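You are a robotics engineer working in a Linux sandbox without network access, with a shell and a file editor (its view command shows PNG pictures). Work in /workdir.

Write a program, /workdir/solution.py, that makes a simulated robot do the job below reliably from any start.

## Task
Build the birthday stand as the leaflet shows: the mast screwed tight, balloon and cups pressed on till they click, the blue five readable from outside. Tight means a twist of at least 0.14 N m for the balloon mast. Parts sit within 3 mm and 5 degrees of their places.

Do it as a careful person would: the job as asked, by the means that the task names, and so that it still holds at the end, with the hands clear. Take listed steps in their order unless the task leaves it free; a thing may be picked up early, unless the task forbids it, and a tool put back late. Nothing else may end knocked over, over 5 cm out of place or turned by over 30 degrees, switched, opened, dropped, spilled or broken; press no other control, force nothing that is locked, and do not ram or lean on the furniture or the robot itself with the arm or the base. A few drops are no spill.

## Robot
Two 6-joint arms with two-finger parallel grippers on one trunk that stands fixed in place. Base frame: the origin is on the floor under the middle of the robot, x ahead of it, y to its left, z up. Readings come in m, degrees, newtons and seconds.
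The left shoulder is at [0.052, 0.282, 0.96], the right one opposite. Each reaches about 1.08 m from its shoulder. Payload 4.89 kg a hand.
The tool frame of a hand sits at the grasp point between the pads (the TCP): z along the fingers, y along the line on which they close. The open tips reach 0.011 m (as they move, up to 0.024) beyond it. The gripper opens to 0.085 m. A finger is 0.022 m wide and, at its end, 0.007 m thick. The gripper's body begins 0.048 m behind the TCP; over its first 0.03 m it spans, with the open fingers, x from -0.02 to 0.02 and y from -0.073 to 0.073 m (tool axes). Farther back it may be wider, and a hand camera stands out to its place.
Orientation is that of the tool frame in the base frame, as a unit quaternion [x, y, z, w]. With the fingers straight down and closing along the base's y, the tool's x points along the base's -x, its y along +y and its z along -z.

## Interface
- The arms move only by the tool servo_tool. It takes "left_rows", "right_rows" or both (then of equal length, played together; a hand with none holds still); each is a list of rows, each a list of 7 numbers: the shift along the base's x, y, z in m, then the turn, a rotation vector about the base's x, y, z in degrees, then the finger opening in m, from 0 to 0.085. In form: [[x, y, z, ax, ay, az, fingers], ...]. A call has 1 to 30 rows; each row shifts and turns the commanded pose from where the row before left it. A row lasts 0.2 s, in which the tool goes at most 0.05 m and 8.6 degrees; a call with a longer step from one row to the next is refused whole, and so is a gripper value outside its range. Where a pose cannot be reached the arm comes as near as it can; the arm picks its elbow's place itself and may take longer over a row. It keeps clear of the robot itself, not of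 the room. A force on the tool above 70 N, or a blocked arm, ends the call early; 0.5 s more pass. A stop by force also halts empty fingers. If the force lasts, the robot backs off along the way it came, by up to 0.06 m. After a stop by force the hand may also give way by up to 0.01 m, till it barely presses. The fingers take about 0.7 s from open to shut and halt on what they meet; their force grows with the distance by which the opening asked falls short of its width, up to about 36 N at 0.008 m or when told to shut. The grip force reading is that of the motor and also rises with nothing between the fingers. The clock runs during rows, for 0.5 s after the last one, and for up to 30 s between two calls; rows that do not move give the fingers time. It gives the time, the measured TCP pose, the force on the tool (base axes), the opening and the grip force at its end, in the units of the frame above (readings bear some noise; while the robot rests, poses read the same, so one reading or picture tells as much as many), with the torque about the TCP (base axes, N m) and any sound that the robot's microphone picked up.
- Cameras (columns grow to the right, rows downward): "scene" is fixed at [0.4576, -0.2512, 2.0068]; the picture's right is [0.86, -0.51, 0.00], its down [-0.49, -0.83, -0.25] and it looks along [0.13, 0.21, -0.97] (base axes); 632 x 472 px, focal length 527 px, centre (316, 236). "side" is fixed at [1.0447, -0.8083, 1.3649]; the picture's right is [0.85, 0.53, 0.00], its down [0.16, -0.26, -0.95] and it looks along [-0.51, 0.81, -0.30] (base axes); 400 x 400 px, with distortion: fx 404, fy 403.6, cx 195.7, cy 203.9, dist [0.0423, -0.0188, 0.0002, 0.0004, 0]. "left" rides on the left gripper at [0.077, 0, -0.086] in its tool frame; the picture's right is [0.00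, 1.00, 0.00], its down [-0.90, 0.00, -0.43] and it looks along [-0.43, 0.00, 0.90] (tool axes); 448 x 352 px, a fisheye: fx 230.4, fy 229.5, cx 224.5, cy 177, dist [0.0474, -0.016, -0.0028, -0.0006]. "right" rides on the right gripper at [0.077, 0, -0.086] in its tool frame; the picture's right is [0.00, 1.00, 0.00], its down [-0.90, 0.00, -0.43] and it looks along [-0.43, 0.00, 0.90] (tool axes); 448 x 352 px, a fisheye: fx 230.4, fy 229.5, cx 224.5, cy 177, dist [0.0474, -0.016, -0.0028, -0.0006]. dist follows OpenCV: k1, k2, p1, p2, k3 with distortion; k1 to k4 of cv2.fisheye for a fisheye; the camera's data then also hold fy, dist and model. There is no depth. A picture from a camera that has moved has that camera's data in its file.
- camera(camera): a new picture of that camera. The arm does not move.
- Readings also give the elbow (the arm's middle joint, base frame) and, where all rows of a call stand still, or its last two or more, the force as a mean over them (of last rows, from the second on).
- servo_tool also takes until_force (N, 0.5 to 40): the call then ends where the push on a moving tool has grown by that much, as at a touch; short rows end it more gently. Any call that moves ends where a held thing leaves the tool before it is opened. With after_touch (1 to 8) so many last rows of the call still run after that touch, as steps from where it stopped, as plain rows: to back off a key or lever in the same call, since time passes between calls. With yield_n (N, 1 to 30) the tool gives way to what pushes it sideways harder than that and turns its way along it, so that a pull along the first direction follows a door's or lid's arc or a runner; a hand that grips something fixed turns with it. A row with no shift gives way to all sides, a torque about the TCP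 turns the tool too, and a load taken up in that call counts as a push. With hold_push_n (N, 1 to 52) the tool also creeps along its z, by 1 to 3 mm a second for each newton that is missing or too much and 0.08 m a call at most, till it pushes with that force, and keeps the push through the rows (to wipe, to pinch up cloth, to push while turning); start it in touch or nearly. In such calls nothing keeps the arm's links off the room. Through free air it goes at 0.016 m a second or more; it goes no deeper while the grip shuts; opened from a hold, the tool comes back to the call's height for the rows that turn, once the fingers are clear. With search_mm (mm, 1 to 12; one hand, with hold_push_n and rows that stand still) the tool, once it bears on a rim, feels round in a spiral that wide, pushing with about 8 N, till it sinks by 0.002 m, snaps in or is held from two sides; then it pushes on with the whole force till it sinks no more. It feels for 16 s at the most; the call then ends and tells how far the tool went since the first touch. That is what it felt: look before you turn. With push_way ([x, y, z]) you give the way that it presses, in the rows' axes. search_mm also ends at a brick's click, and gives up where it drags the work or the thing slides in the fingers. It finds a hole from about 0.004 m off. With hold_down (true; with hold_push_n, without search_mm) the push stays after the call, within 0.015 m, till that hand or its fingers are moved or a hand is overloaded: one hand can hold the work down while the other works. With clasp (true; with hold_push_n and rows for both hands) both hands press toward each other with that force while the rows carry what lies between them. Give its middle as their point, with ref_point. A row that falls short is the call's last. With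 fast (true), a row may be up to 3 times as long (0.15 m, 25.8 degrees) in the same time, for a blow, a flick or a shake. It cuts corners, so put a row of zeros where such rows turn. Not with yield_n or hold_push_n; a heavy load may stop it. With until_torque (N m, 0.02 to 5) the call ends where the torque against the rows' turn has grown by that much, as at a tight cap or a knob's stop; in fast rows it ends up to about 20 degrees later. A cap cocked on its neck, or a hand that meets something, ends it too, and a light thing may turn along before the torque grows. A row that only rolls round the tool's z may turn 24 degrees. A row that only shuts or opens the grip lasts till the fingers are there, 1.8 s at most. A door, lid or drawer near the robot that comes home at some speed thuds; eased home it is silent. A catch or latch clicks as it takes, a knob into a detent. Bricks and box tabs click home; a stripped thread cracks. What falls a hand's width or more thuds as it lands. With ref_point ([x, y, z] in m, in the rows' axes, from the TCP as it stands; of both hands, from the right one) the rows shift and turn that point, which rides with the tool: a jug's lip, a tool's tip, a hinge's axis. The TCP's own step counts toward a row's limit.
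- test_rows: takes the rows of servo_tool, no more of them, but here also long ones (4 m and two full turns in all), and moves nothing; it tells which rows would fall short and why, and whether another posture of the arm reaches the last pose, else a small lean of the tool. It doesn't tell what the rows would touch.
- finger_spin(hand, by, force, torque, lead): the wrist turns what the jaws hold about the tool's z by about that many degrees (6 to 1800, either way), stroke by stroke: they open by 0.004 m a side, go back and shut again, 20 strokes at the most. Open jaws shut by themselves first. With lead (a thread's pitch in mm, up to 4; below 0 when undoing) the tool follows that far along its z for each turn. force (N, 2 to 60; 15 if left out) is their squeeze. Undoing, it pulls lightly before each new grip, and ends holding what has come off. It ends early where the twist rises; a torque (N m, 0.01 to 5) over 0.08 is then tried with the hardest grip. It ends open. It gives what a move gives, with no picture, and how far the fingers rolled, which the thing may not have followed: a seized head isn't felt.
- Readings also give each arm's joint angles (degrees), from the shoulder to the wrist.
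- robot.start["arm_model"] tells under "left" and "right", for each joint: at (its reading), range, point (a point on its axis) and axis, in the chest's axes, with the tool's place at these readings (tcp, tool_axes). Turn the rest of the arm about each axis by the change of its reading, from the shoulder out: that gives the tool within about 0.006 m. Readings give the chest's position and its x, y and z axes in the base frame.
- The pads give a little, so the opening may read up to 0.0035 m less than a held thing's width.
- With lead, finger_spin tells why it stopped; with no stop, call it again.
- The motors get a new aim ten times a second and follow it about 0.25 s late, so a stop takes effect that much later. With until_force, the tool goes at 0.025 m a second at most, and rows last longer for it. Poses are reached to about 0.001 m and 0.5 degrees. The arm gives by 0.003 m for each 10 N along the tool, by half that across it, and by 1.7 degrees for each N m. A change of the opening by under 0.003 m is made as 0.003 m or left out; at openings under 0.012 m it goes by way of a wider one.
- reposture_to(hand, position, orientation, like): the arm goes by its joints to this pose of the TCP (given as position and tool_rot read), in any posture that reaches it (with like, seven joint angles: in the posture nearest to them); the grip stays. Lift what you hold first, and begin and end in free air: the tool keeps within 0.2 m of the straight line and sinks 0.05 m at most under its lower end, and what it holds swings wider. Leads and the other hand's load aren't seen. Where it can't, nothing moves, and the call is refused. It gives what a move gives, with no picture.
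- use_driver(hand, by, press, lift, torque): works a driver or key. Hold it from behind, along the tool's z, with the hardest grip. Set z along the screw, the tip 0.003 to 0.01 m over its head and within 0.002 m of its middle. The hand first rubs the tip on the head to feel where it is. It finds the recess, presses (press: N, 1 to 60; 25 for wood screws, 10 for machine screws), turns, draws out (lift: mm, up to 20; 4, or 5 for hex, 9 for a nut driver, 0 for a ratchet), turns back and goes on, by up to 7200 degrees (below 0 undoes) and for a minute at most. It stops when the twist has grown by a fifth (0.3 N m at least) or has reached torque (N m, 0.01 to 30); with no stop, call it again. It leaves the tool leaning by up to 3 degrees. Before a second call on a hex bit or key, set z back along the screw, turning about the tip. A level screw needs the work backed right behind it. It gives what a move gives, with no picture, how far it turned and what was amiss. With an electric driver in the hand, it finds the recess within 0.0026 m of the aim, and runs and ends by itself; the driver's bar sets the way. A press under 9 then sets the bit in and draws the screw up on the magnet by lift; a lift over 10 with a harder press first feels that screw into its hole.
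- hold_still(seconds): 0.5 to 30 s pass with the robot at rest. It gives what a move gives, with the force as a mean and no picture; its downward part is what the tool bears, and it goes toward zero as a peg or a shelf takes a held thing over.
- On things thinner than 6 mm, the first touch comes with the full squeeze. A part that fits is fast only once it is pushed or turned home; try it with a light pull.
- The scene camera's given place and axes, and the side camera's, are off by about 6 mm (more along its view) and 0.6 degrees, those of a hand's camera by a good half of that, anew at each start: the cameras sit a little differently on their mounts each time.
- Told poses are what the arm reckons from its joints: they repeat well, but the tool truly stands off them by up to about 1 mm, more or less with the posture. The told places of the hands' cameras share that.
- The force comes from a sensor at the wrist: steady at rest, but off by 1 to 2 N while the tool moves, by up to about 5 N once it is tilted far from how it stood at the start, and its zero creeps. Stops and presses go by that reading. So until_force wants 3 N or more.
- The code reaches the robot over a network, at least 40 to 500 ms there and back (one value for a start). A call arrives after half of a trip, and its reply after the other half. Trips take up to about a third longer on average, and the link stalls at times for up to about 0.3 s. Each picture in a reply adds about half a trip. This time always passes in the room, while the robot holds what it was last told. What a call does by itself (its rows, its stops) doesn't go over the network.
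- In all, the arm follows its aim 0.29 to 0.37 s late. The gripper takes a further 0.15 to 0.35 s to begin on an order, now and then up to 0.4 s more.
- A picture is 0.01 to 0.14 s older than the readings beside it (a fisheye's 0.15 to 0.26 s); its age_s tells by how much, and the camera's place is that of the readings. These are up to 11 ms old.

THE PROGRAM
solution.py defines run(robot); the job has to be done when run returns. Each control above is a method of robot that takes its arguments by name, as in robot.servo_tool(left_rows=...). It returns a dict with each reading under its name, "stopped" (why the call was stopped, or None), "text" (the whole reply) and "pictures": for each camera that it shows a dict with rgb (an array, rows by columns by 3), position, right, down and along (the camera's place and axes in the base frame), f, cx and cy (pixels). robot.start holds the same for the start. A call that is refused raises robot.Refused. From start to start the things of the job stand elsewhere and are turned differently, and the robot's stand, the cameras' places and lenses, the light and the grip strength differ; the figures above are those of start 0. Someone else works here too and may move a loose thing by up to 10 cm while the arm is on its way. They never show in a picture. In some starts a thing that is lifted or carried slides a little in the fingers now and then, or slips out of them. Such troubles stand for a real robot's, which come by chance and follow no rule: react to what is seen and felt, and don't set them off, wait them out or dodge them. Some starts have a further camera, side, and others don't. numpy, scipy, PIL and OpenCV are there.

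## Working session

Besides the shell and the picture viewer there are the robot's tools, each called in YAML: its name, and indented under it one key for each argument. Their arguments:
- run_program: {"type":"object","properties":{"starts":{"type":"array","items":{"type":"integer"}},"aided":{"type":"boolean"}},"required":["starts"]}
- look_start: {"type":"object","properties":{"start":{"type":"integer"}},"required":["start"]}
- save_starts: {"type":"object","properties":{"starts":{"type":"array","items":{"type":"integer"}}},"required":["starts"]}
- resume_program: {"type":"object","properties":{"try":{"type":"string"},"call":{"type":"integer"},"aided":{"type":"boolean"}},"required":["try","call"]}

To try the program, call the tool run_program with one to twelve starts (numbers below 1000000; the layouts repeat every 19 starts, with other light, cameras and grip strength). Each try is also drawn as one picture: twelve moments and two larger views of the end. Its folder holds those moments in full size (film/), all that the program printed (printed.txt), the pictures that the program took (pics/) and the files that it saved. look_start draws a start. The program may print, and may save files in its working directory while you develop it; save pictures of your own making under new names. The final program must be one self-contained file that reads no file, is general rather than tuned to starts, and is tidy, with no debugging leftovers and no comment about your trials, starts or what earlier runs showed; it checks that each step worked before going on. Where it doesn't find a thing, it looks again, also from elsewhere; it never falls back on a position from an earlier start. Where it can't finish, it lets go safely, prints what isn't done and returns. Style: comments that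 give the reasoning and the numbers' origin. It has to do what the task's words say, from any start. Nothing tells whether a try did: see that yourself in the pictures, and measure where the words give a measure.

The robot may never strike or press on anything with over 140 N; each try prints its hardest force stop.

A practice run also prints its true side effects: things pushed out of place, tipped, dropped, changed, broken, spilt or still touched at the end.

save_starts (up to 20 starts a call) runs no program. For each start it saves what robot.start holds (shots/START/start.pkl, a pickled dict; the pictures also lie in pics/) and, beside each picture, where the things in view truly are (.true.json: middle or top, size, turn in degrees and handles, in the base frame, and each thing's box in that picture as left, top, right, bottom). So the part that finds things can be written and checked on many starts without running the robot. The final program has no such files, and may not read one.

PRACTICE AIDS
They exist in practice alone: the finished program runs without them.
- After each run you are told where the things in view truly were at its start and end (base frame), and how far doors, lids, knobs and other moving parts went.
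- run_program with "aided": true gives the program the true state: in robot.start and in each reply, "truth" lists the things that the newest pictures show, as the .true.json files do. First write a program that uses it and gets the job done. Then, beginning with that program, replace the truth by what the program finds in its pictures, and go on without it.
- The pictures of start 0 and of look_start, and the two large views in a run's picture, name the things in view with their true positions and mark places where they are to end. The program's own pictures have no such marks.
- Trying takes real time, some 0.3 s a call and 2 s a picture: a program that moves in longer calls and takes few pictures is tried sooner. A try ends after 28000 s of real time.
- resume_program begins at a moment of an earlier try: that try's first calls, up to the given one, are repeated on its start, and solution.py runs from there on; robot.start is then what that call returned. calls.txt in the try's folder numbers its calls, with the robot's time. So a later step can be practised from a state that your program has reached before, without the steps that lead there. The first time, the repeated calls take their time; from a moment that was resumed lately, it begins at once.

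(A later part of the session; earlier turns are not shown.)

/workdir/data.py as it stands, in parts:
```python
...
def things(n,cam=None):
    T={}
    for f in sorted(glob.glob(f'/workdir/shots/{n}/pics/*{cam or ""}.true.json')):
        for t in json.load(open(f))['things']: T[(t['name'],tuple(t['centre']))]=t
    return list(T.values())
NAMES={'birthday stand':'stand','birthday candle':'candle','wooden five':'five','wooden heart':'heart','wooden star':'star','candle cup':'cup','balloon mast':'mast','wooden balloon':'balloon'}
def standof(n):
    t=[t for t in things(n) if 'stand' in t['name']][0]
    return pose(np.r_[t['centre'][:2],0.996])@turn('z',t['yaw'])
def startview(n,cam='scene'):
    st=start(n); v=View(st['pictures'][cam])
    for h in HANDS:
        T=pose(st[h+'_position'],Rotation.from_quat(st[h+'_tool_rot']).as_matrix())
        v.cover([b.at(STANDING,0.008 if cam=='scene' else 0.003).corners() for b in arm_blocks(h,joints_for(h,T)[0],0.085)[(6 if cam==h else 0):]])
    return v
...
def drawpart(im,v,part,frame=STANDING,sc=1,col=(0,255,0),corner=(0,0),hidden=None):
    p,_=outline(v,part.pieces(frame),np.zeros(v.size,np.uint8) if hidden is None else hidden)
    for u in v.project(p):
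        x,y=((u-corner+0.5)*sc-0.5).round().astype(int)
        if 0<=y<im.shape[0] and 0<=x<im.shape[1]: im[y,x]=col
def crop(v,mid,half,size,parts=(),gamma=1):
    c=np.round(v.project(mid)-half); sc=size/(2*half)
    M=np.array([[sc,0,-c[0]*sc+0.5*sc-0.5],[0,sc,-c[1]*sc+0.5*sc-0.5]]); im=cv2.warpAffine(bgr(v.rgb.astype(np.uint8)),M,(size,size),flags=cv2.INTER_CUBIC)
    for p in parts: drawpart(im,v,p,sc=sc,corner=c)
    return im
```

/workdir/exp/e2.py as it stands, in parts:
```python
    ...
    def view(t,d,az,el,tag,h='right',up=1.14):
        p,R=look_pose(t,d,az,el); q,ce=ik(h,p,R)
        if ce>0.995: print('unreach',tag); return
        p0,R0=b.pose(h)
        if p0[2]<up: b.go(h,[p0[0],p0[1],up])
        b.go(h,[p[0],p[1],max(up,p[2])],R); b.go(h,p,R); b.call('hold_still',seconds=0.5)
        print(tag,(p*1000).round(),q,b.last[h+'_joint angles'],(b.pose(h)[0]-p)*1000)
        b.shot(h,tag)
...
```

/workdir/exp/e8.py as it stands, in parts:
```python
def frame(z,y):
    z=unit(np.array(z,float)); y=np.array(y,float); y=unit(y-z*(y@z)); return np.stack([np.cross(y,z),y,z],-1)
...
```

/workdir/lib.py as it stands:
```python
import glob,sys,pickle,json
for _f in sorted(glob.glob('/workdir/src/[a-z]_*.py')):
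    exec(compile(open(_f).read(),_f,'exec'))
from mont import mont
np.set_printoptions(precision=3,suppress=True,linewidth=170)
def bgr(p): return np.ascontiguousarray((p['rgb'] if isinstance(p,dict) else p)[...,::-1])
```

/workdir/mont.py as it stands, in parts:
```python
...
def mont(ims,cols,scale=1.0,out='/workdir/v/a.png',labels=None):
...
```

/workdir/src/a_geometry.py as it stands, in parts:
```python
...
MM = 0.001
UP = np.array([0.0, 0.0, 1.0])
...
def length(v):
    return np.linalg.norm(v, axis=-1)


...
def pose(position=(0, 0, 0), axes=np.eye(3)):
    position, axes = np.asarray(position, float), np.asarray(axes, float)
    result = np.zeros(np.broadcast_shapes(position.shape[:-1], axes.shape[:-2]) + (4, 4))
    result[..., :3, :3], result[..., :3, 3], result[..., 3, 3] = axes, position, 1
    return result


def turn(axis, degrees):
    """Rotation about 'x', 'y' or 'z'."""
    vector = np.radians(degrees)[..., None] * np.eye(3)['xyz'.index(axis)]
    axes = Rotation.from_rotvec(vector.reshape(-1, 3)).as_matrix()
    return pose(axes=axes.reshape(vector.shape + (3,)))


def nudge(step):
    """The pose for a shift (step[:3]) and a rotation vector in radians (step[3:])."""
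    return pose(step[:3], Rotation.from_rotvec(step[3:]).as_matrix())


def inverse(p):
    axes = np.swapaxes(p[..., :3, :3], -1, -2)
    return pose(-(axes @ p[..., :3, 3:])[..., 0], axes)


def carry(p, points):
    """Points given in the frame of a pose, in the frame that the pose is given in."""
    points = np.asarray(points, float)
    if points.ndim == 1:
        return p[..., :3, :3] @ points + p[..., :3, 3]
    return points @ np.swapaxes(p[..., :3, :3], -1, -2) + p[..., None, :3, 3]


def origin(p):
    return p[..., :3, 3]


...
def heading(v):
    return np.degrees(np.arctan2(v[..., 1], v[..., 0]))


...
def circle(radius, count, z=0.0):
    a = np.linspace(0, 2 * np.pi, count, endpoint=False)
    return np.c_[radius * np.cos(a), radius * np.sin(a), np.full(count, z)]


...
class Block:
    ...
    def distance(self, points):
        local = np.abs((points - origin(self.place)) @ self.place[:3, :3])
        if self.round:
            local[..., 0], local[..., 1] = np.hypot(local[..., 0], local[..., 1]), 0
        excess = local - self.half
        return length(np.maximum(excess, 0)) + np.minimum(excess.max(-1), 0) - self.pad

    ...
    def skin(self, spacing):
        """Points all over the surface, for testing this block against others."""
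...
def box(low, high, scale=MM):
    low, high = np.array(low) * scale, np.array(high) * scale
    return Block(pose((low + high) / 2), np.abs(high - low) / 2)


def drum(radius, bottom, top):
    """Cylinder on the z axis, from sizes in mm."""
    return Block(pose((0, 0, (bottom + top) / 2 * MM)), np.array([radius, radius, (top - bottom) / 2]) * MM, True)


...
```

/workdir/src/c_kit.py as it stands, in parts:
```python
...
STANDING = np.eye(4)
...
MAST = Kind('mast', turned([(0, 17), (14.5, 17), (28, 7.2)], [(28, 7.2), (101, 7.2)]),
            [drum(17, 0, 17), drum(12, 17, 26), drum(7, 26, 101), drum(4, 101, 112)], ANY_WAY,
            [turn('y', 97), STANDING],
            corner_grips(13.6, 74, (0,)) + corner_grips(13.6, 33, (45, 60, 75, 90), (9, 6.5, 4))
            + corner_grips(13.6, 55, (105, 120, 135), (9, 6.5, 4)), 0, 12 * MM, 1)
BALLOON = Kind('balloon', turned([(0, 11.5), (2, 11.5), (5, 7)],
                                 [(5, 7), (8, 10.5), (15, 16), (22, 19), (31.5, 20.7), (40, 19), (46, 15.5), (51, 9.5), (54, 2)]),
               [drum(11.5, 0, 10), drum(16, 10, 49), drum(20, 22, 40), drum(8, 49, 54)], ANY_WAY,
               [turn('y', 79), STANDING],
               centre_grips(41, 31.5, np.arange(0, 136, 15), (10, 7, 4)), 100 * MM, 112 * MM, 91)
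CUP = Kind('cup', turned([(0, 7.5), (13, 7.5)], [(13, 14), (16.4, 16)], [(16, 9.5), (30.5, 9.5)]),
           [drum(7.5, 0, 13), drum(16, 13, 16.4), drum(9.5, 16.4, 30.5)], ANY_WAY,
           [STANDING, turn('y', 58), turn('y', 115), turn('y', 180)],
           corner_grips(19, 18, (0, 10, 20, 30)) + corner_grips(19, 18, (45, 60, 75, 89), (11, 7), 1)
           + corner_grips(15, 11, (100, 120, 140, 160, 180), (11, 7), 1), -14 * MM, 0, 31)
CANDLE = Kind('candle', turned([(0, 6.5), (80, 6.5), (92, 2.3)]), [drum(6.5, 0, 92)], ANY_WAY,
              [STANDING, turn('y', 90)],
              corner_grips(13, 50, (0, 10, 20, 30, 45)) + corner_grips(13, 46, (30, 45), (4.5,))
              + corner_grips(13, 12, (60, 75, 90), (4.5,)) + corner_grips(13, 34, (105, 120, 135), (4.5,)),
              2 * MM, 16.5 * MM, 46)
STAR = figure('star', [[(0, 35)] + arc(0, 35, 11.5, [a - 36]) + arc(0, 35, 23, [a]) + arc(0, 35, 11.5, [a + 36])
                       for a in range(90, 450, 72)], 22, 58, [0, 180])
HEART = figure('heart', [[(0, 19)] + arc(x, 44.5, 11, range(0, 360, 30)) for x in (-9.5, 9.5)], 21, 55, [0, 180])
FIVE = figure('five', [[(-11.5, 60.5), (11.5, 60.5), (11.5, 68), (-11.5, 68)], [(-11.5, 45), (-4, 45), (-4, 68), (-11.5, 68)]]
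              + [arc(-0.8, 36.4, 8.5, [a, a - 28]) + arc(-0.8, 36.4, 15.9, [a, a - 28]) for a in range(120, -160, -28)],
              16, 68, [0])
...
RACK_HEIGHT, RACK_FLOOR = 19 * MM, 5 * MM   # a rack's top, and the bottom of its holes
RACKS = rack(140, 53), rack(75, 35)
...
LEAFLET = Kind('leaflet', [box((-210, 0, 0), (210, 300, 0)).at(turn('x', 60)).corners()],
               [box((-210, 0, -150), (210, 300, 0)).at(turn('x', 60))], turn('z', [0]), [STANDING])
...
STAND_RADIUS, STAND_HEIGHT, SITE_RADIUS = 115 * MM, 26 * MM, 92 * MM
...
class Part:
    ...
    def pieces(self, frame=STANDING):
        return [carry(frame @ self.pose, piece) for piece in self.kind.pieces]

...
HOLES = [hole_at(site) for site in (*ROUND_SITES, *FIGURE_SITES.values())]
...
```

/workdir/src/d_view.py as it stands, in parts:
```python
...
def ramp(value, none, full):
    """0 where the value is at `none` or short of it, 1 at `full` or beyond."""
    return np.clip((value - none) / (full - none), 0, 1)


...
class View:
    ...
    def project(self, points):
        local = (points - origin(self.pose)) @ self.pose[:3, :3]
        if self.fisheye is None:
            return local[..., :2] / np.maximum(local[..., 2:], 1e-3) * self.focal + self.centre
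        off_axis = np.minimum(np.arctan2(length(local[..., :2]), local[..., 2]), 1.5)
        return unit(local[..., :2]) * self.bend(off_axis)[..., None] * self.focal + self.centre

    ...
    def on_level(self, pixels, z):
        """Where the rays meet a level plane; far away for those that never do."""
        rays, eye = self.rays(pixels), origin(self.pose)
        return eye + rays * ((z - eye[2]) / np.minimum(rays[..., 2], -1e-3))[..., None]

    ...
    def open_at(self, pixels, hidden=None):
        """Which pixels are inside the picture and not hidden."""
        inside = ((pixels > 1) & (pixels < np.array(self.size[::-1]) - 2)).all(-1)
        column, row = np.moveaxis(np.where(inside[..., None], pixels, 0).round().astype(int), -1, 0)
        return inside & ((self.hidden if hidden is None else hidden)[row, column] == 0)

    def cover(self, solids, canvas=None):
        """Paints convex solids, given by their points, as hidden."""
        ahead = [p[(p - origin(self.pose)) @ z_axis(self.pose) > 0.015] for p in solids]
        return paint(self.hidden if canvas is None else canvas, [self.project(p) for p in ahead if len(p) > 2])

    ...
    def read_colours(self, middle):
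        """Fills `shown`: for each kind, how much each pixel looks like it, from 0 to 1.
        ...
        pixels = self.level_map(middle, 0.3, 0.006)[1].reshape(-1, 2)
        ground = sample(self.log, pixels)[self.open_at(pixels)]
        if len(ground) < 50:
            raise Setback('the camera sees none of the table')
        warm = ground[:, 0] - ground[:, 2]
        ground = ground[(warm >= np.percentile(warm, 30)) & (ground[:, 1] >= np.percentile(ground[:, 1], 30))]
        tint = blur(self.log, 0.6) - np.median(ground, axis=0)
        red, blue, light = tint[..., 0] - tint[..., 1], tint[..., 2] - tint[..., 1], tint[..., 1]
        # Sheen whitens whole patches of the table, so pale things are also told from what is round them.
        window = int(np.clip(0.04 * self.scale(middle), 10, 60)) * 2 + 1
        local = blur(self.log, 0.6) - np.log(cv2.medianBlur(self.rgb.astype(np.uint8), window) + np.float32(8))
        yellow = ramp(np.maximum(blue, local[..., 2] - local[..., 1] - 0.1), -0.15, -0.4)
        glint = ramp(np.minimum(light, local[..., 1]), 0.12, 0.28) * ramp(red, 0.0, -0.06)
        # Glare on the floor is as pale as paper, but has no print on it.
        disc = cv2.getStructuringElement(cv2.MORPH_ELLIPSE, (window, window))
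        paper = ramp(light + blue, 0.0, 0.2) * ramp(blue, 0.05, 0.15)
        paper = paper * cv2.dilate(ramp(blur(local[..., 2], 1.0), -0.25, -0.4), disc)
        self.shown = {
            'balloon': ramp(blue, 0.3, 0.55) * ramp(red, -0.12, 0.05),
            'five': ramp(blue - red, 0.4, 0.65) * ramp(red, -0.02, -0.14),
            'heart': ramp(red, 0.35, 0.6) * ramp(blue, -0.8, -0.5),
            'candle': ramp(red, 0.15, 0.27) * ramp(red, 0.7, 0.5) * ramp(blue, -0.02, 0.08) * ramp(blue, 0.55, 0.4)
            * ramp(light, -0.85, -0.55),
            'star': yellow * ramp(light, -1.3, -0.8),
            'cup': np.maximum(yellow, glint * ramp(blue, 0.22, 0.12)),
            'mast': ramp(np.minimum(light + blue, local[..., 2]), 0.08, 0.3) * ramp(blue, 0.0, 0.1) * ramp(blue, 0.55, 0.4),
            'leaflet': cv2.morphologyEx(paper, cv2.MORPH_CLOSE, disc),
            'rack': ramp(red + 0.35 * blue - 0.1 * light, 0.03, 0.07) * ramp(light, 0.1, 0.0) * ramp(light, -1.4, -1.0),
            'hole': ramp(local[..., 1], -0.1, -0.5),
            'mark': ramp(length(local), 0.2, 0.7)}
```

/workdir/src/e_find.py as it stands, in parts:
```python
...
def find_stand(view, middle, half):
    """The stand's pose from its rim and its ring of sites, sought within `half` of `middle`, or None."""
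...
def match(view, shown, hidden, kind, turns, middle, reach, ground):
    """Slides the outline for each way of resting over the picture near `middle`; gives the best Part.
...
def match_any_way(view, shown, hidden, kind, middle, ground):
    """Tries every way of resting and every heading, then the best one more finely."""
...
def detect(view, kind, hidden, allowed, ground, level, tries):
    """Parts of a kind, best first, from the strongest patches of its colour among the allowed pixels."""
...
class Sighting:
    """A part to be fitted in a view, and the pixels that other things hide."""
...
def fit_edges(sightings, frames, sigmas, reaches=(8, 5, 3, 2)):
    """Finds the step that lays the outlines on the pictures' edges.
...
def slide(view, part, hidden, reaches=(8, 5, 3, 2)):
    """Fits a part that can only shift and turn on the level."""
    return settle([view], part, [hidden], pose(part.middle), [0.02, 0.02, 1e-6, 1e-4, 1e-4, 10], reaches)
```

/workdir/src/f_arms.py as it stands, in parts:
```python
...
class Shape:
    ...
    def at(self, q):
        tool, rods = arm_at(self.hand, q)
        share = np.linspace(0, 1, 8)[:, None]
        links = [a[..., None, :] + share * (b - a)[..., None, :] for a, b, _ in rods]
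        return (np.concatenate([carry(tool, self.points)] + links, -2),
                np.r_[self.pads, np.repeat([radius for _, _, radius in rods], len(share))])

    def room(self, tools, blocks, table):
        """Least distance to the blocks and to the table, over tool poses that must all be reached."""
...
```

View /workdir/v/a.png

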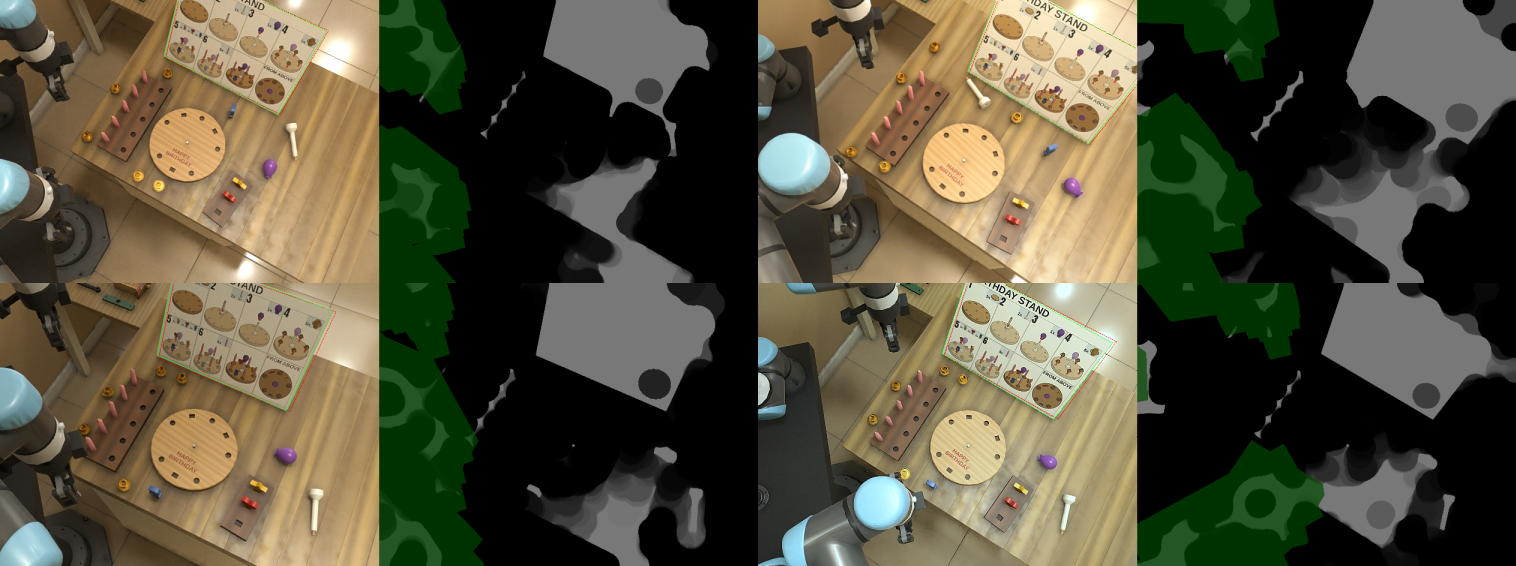

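```bash
cd /workdir && mv src/f_arms.py src/g_arms.py && cat > src/f_table.py <<'E'

# ---------------------------------------------------------------------------------------------
# What is known of the table
# ---------------------------------------------------------------------------------------------

LEAST_SCORE = 0.42                          # real parts overlap their outline by 0.5 to 0.9, stray patches by less
FRONT_OF_ROBOT = 0.26                       # nearer than this, pictures show the robot's own frame


class Table:
    """The stand, the leaflet, the racks and the parts, as last seen."""

    def __init__(self, level):
        self.level = level
        self.stand = None                   # pose of the middle of its top
        self.leaflet = None
        self.racks = {}
        self.loose = []
        self.mounted = []                   # in the stand's frame

    def ground(self, kind, p):
        """The height on which a part at about this pose rests: table, stand, rack, or a rack's hole."""
        middle = carry(p, kind.middle)
        if kind.grips and length(middle[:2] - origin(self.stand)[:2]) < STAND_RADIUS:
            return self.level + STAND_HEIGHT
        if kind.grips and any(rack.blocks()[0].distance(np.r_[middle[:2], self.level + 0.01]) < 0
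                              for rack in self.racks.values()):
            return self.level + (RACK_FLOOR if p[2, 2] > 0.9 else RACK_HEIGHT)
        return self.level

    def parts(self, without=None):
        """Loose and mounted parts in the base frame."""
        return ([part for part in self.loose if part is not without]
                + [Part(part.kind, self.stand @ part.pose) for part in self.mounted if part is not without])

    def blocks(self, without=None):
        """Everything to keep clear of. What only the scene camera has placed is given more room."""
        stand = [drum(STAND_RADIUS / MM, -STAND_HEIGHT / MM, 0), drum(4, 0, 12)]
        return ([block.at(self.stand) for block in stand] + self.leaflet.blocks(pad=12 * MM)
                + [block for rack in self.racks.values() for block in rack.blocks()]
                + [block for part in self.loose if part is not without for block in part.blocks(pad=2 * MM)]
                + [block for part in self.mounted if part is not without for block in part.blocks(self.stand)])

    def hidden(self, view, point, without=None):
        """The pixels in which something nearer may hide a thing at the point."""
        eye = origin(view.pose)
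        canvas = view.hidden.copy()
        for part in self.parts(without):
            if length(part.middle - eye) < length(point - eye):
                view.cover(part.pieces(), canvas)
        return cv2.dilate(canvas, np.ones((3, 3), np.uint8))

    def region(self, view, middle, radius):
        """The pixels that show the table within a radius of a point."""
        rows, columns = np.indices(view.size)[:, ::2, ::2]
        spots = view.on_level(np.stack([columns, rows], -1), self.level + 0.02)
        inside = (length(spots[..., :2] - middle[:2]) < radius) & (spots[..., 0] > FRONT_OF_ROBOT)
        return cv2.resize(inside.astype(np.uint8), view.size[::-1], interpolation=cv2.INTER_NEAREST) > 0

    def stand_marks(self, view, near=None):
        """Sightings of the stand's empty holes and of the parts fixed to it, those near a point counting most."""
        taken = [origin(part.pose)[:2] for part in self.mounted]
        marks = ([hole for hole in HOLES if all(length(origin(hole.pose)[:2] - spot) > 0.01 for spot in taken)]
                 + [part for part in self.mounted if part.kind is not CANDLE])
        sightings = []
        for mark in marks:
            middle = carry(self.stand, mark.middle)
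            weight = 1.0 if near is None else 0.25 + 2 * np.exp(-length(middle - near) / 0.04)
            sightings.append(Sighting(view, mark, self.hidden(view, middle, mark), weight))
        return sightings

    def fit_stand(self, view, near=None, reaches=(6, 4, 2, 2)):
        """The stand's pose as the edges in a picture have it, and how well they agree."""
        sightings = self.stand_marks(view, near)
        placed = lambda step: self.stand @ nudge([step[0], step[1], 0, 0, 0, step[2]])
        step, quality, count = fit_edges(sightings, lambda step: [placed(step)] * len(sightings),
                                         [5 * MM, 5 * MM, np.radians(2)], reaches)
        return placed(step), quality if count > 25 else 0.0

    def find_leaflet(self, view):
        """Finds the leaflet, or follows it if it has plainly been moved."""
        region = self.region(view, origin(self.stand), 0.6)
        guesses = detect(view, LEAFLET, view.hidden, region, self.ground, self.level, 2)
        # Its outline changes with its place, so the match is repeated from where it first ends.
        guesses = [match_any_way(view, view.shown['leaflet'], view.hidden, LEAFLET, guess.middle, self.ground)
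                   for guess in guesses if guess.score > 0.55]
        fits = [slide(view, guess, view.hidden, (20, 12, 6, 3, 2)) for guess in guesses]
        best = max(fits, key=lambda fit: fit.score, default=None)
        if best is not None and best.score > 0.45:
            self.leaflet = best

    def find_racks(self, view):
        """Seeks each rack under the parts that come in it, or where it last was."""
        hidden = view.cover([piece for part in self.parts() for piece in part.pieces()], view.hidden.copy())
        for kind, tenants in zip(RACKS, ((CANDLE,), (STAR, HEART))):
            seeds = [part.middle for part in self.loose if part.kind in tenants]
            seeds = [self.racks[kind].middle] if kind in self.racks else [np.median(seeds, axis=0)] if seeds else []
            for seed in seeds:
                rough = match_any_way(view, view.shown['rack'], hidden, kind, seed, self.ground)
                if rough.score > 0.55:
                    self.racks[kind] = slide(view, rough, hidden, (4, 3, 2))

    def spot(self, view, wanted, middle, radius):
        """Loose parts in a region of a picture, at most as many of each kind as are wanted."""
        hidden = view.hidden.copy()
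        view.cover([piece for part in self.mounted for piece in part.pieces(self.stand)], hidden)
        hidden = cv2.dilate(hidden, np.ones((5, 5), np.uint8))
        region = self.region(view, middle, radius)
        rivals = [part for kind, count in wanted.items() if count
                  for part in detect(view, kind, hidden, region, self.ground, self.level, count + 3)]
        found, claimed = [], np.zeros(view.size, np.uint8)
        for part in sorted(rivals, key=lambda part: -part.score):      # kinds of like colour: the better fit wins
            own = view.cover(part.pieces(), np.zeros(view.size, np.uint8))
            if (part.score > LEAST_SCORE and (own & claimed).sum() < 0.5 * own.sum()
                    and sum(other.kind is part.kind for other in found) < wanted[part.kind]):
                found.append(part)
                claimed |= own
        return found

E
cat > /tmp/t6.py <<'E'
import sys,time; sys.path[:0]=['/workdir']
from data import *
import collections
W={MAST:1,BALLOON:1,CUP:5,STAR:1,HEART:1,FIVE:1,CANDLE:5}
cam=sys.argv[1]; bad=[]; sc=collections.defaultdict(list); er=collections.defaultdict(list); tt=[]
for n in range(59):
    v=startview(n,cam); S=standof(n); tb=Table(0.97); tb.stand=S; v.read_colours(origin(S)-0.026*UP)
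    F=find_stand(v,origin(S),0.03)
    if F is not None:
        tb.stand=F; F,q=tb.fit_stand(v); sc['stand'].append(q)
        if q>0.4: v.pose=pose(origin(S)-origin(F))@v.pose; er['standyaw'].append(abs(heading((inverse(S)@F)[:3,0])))
    tb.stand=S; t0=time.time()
    if cam=='scene': tb.find_leaflet(v); LL=tb.leaflet; pickle.dump(LL.pose,open(f'/tmp/leaf{n}.pkl','wb'))
    else: tb.leaflet=Part(LEAFLET,pickle.load(open(f'/tmp/leaf{n}.pkl','rb')))
    v.cover([b.at(STANDING,0.004).skin(0.05) for b in [box((-215,-3,-1),(215,305,0)).at(tb.leaflet.pose@turn('x',60))]])
    tb.loose=tb.spot(v,W,origin(S),0.55); tb.find_racks(v); tt.append(time.time()-t0)
    if cam=='scene': pickle.dump({i:tb.racks[k].pose for i,k in enumerate(RACKS) if k in tb.racks},open(f'/tmp/racks{n}.pkl','wb')); pickle.dump([(p.kind.name,p.pose) for p in tb.loose],open(f'/tmp/loose{n}.pkl','wb'))
    if len(tb.racks)<2 and cam=='scene': print(n,'racks',len(tb.racks))
    T=[t for t in things(n) if 'stand' not in t['name']]; used=set()
    for p in tb.loose:
        c=[(length(np.array(t['centre'])[:2]-p.middle[:2]),i) for i,t in enumerate(T) if NAMES[t['name']]==p.kind.name]
        d,i=min(c)
        if d<0.025 and i not in used:
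            used.add(i); sc[p.kind.name].append(p.score); er[p.kind.name].append(d*1000)
            if abs(p.pose[2,2]-p.kind.rests[0][2,2])>0.1: bad.append((n,'rest '+p.kind.name,v,p.middle,[p]))
        else: bad.append((n,'FALSE %s %.2f'%(p.kind.name,p.score),v,p.middle,[p]))
    for i,t in enumerate(T):
        ring=v.project(np.array(t['centre'])+circle(0.02,8))
        if i not in used and v.open_at(ring).all(): bad.append((n,'miss '+NAMES[t['name']],v,np.array(t['centre']),[]))
for k in sc: print(k,len(sc[k]),np.percentile(sc[k],[0,5,50]),np.percentile(er[k],[50,95,100]) if er[k] else '')
print('yaw',np.percentile(er['standyaw'],[50,95,100]),'t',np.mean(tt),len(bad),collections.Counter(' '.join(b[1].split()[:2]) for b in bad))
bad=bad[:48]
if bad: mont([crop(v,m,35,180,ps) for n,s,v,m,ps in bad],8,1,labels=[f'{b[0]} {b[1]}' for b in bad])
E
python3 /tmp/t6.py scene
```

```text
3 racks 1
6 racks 1Traceback (most recent call last):
  File "/tmp/t6.py", line 13, in <module>
    if cam=='scene': tb.find_leaflet(v); LL=tb.leaflet; pickle.dump(LL.pose,open(f'/tmp/leaf{n}.pkl','wb'))
                                                                    ^^^^^^^
AttributeError: 'NoneType' object has no attribute 'pose'
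```

View /workdir/v/a.png

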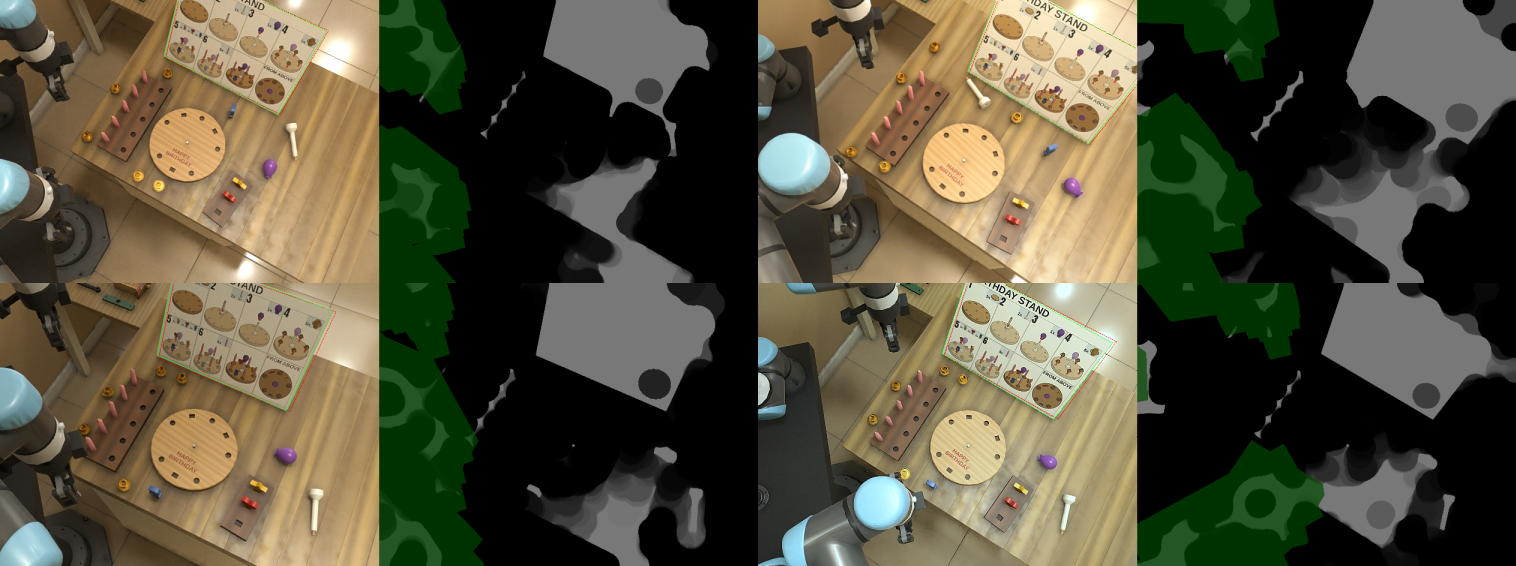

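```bash
cd /workdir && cat > /tmp/t7.py <<'E'
import sys,time; sys.path[:0]=['/workdir']
from data import *
ims=[]
for n in range(59):
    v=startview(n); S=standof(n); tb=Table(0.97); tb.stand=S; v.read_colours(origin(S)-0.026*UP)
    F=find_stand(v,origin(S),0.03)
    if F is not None:
        tb.stand=F; F,q=tb.fit_stand(v)
        if q>0.4: v.pose=pose(origin(S)-origin(F))@v.pose
    tb.stand=S; self=tb; view=v
    region = self.region(view, origin(self.stand), 0.6)
    g0 = detect(view, LEAFLET, view.hidden, region, self.ground, self.level, 2)
    guesses = [match_any_way(view, view.shown['leaflet'], view.hidden, LEAFLET, guess.middle, self.ground) for guess in g0 if guess.score > 0.55]
    fits = [slide(view, guess, view.hidden, (20, 12, 6, 3, 2)) for guess in guesses]
    if fits[0].score<0.65 or (len(fits)>1 and fits[1].score>0.25):
        print(n,[(round(a.score,2),round(b.score,2)) for a,b in zip(guesses,fits)])
        im=bgr(v.rgb.astype(np.uint8))
        for g,f in zip(guesses,fits): drawpart(im,v,g,col=(0,0,255)); drawpart(im,v,f)
        ims.append(im)
mont(ims[:6],3,1)
E
python3 /tmp/t7.py
```

```text
3 [(0.9, 0.9), (0.89, 0.9)]
8 [(0.83, 0.06)]
19 [(0.86, 0.63)]
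21 [(0.82, 0.63)]
47 [(0.89, 0.65)]
```

View /workdir/v/a.png

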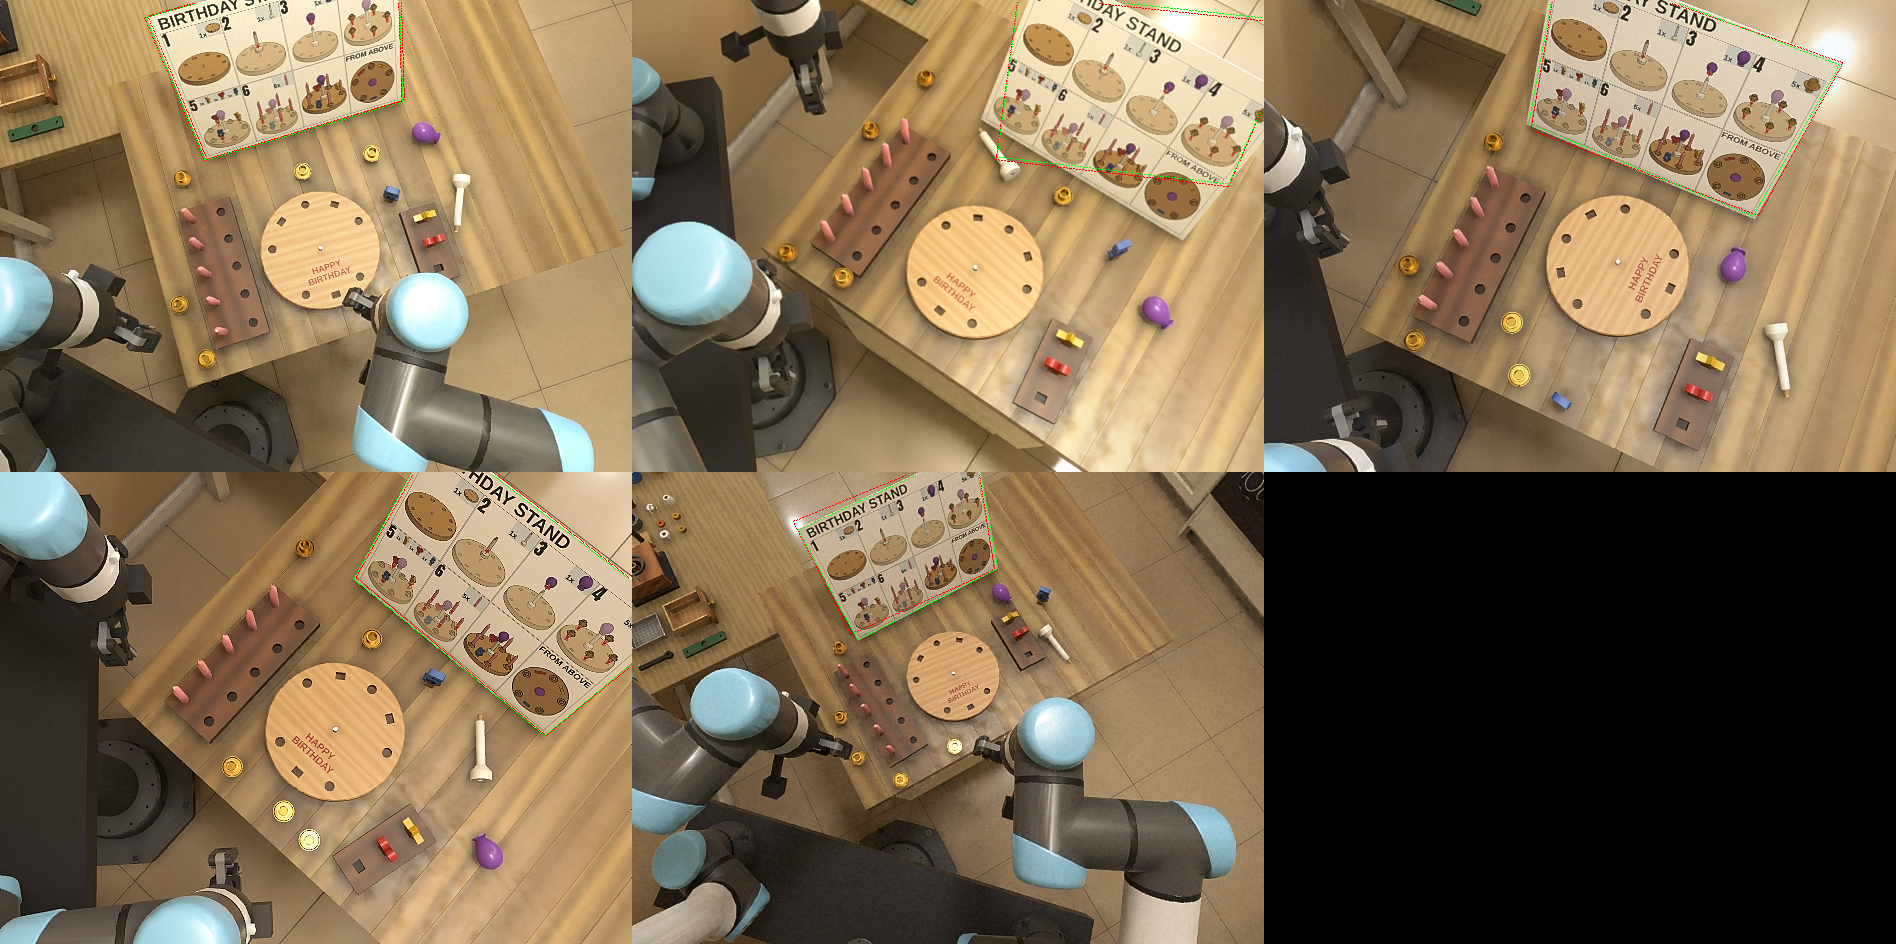

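```bash
cd /workdir && python3 - <<'E'
s=open('src/f_table.py').read()
a=s.index("    def find_leaflet"); b=s.index("    def find_racks")
s=s[:a]+'''    def find_leaflet(self, view):
        """Finds the leaflet, unless it still is where it was."""
        if self.leaflet is not None and slide(view, self.leaflet, view.hidden, (3, 2)).score > 0.45:
            return
        region = self.region(view, origin(self.stand), 0.6)
        fits = []
        for patch in detect(view, LEAFLET, view.hidden, region, self.ground, self.level, 2):
            # Glare beside it can pull the overlap askew, so its edges choose among the headings.
            for facing in heading(patch.middle - origin(self.stand)) - 90 + np.arange(-60, 61, 10):
                guess = match(view, view.shown['leaflet'], view.hidden, LEAFLET, [turn('z', facing)],
                              patch.middle, 0.15, self.ground)
                if guess.score > 0.55:
                    fits.append(slide(view, guess, view.hidden, (20, 12, 6, 3, 2)))
        self.leaflet = max((fit for fit in fits if fit.score > 0.35), key=lambda fit: fit.score, default=self.leaflet)

'''+s[b:]
open('src/f_table.py','w').write(s)
E
python3 /tmp/t6.py scene
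```

```text
3 racks 1
6 racks 1
13 racks 1
27 racks 1
38 racks 1
40 racks 1
stand 59 [0.    0.987 1.   ] 
balloon 59 [0.894 0.9   0.913] [ 2.397  5.441 13.311]
cup 255 [0.444 0.705 0.797] [ 2.523  5.89  10.689]
five 56 [0.669 0.725 0.787] [2.411 5.253 9.935]
mast 56 [0.581 0.686 0.761] [ 5.846 10.282 15.613]
heart 54 [0.613 0.638 0.757] [ 2.008  5.031 10.293]
candle 274 [0.421 0.466 0.579] [ 3.627  7.499 13.146]
star 9 [0.609 0.615 0.672] [1.236 4.882 5.178]
yaw [  0.296   1.048 143.655] t 2.4992639291084418 90 Counter({'miss star': 49, 'FALSE cup': 23, 'miss candle': 7, 'miss cup': 7, 'FALSE mast': 2, 'miss mast': 2})
```

View /workdir/v/a.png

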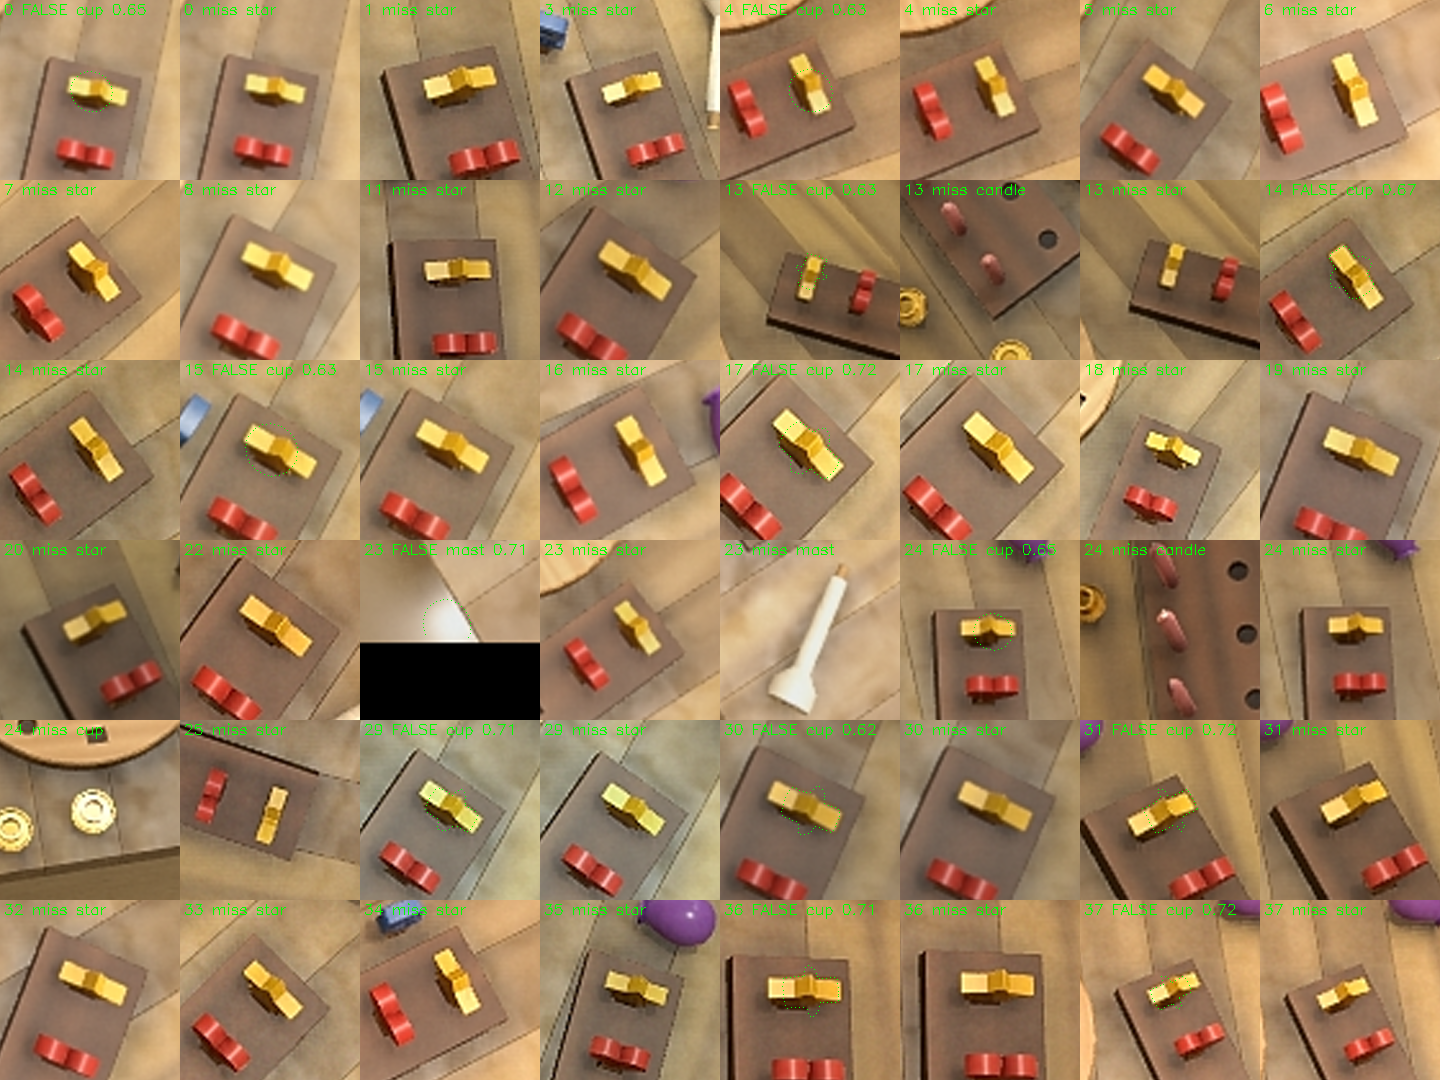

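```bash
cd /workdir && python3 - <<'E'
s=open('src/d_view.py').read()
a=s.index("            'candle':"); b=s.index("            'star':")
s=s[:a]+"""            'candle': ramp(ruddy, 0.2, 0.3) * ramp(red, 0.75, 0.55) * ramp(blue, -0.1, 0.0) * ramp(blue, 0.55, 0.4)
            * ramp(light, -1.4, -1.0),
"""+s[b:]
s=s.replace("ramp(red + 0.35 * blue - 0.1 * light, 0.03, 0.07)","ramp(ruddy - 0.1 * light, 0.03, 0.07)")
s=s.replace("""        # Sheen whitens whole""","""        ruddy = red + 0.35 * blue           # a measure of hue that sheen leaves unchanged on wood
        # Sheen whitens whole""")
open('src/d_view.py','w').write(s)
s=open('src/f_table.py').read()
s=s.replace("""        rivals = [part for kind, count in wanted.items() if count
                  for part in detect(view, kind, hidden, region, self.ground, self.level, count + 3)]
""","""        rivals = []
        for kind in (kind for kind, count in wanted.items() if count):
            for rough in detect(view, kind, hidden, region, self.ground, self.level, 10):
                if rough.score > 0.3:       # a real part has both the colour and the edges; glare has no edges
                    fit = slide(view, rough, hidden, (3, 2))
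                    rivals.append(Part(kind, fit.pose, np.sqrt(rough.score * fit.score)))
""")
open('src/f_table.py','w').write(s)
E
python3 /tmp/t6.py scene
```

```text
3 racks 1
6 racks 1
13 racks 1
27 racks 1
38 racks 1
stand 59 [0.    0.987 1.   ] 
balloon 59 [0.905 0.917 0.95 ] [ 2.769  5.776 13.63 ]
cup 256 [0.611 0.765 0.871] [ 2.422  5.656 11.48 ]
mast 57 [0.669 0.736 0.851] [ 5.928  9.699 15.694]
heart 54 [0.722 0.762 0.826] [2.478 5.62  9.087]
candle 279 [0.672 0.725 0.792] [ 3.39   7.646 11.298]
five 56 [0.705 0.738 0.848] [ 1.92   4.858 11.608]
star 52 [0.43  0.54  0.659] [ 2.469  5.542 15.152]
yaw [  0.296   1.048 143.655] t 3.6093252755827825 18 Counter({'FALSE cup': 6, 'miss star': 6, 'miss cup': 4, 'FALSE mast': 1, 'miss mast': 1})
```

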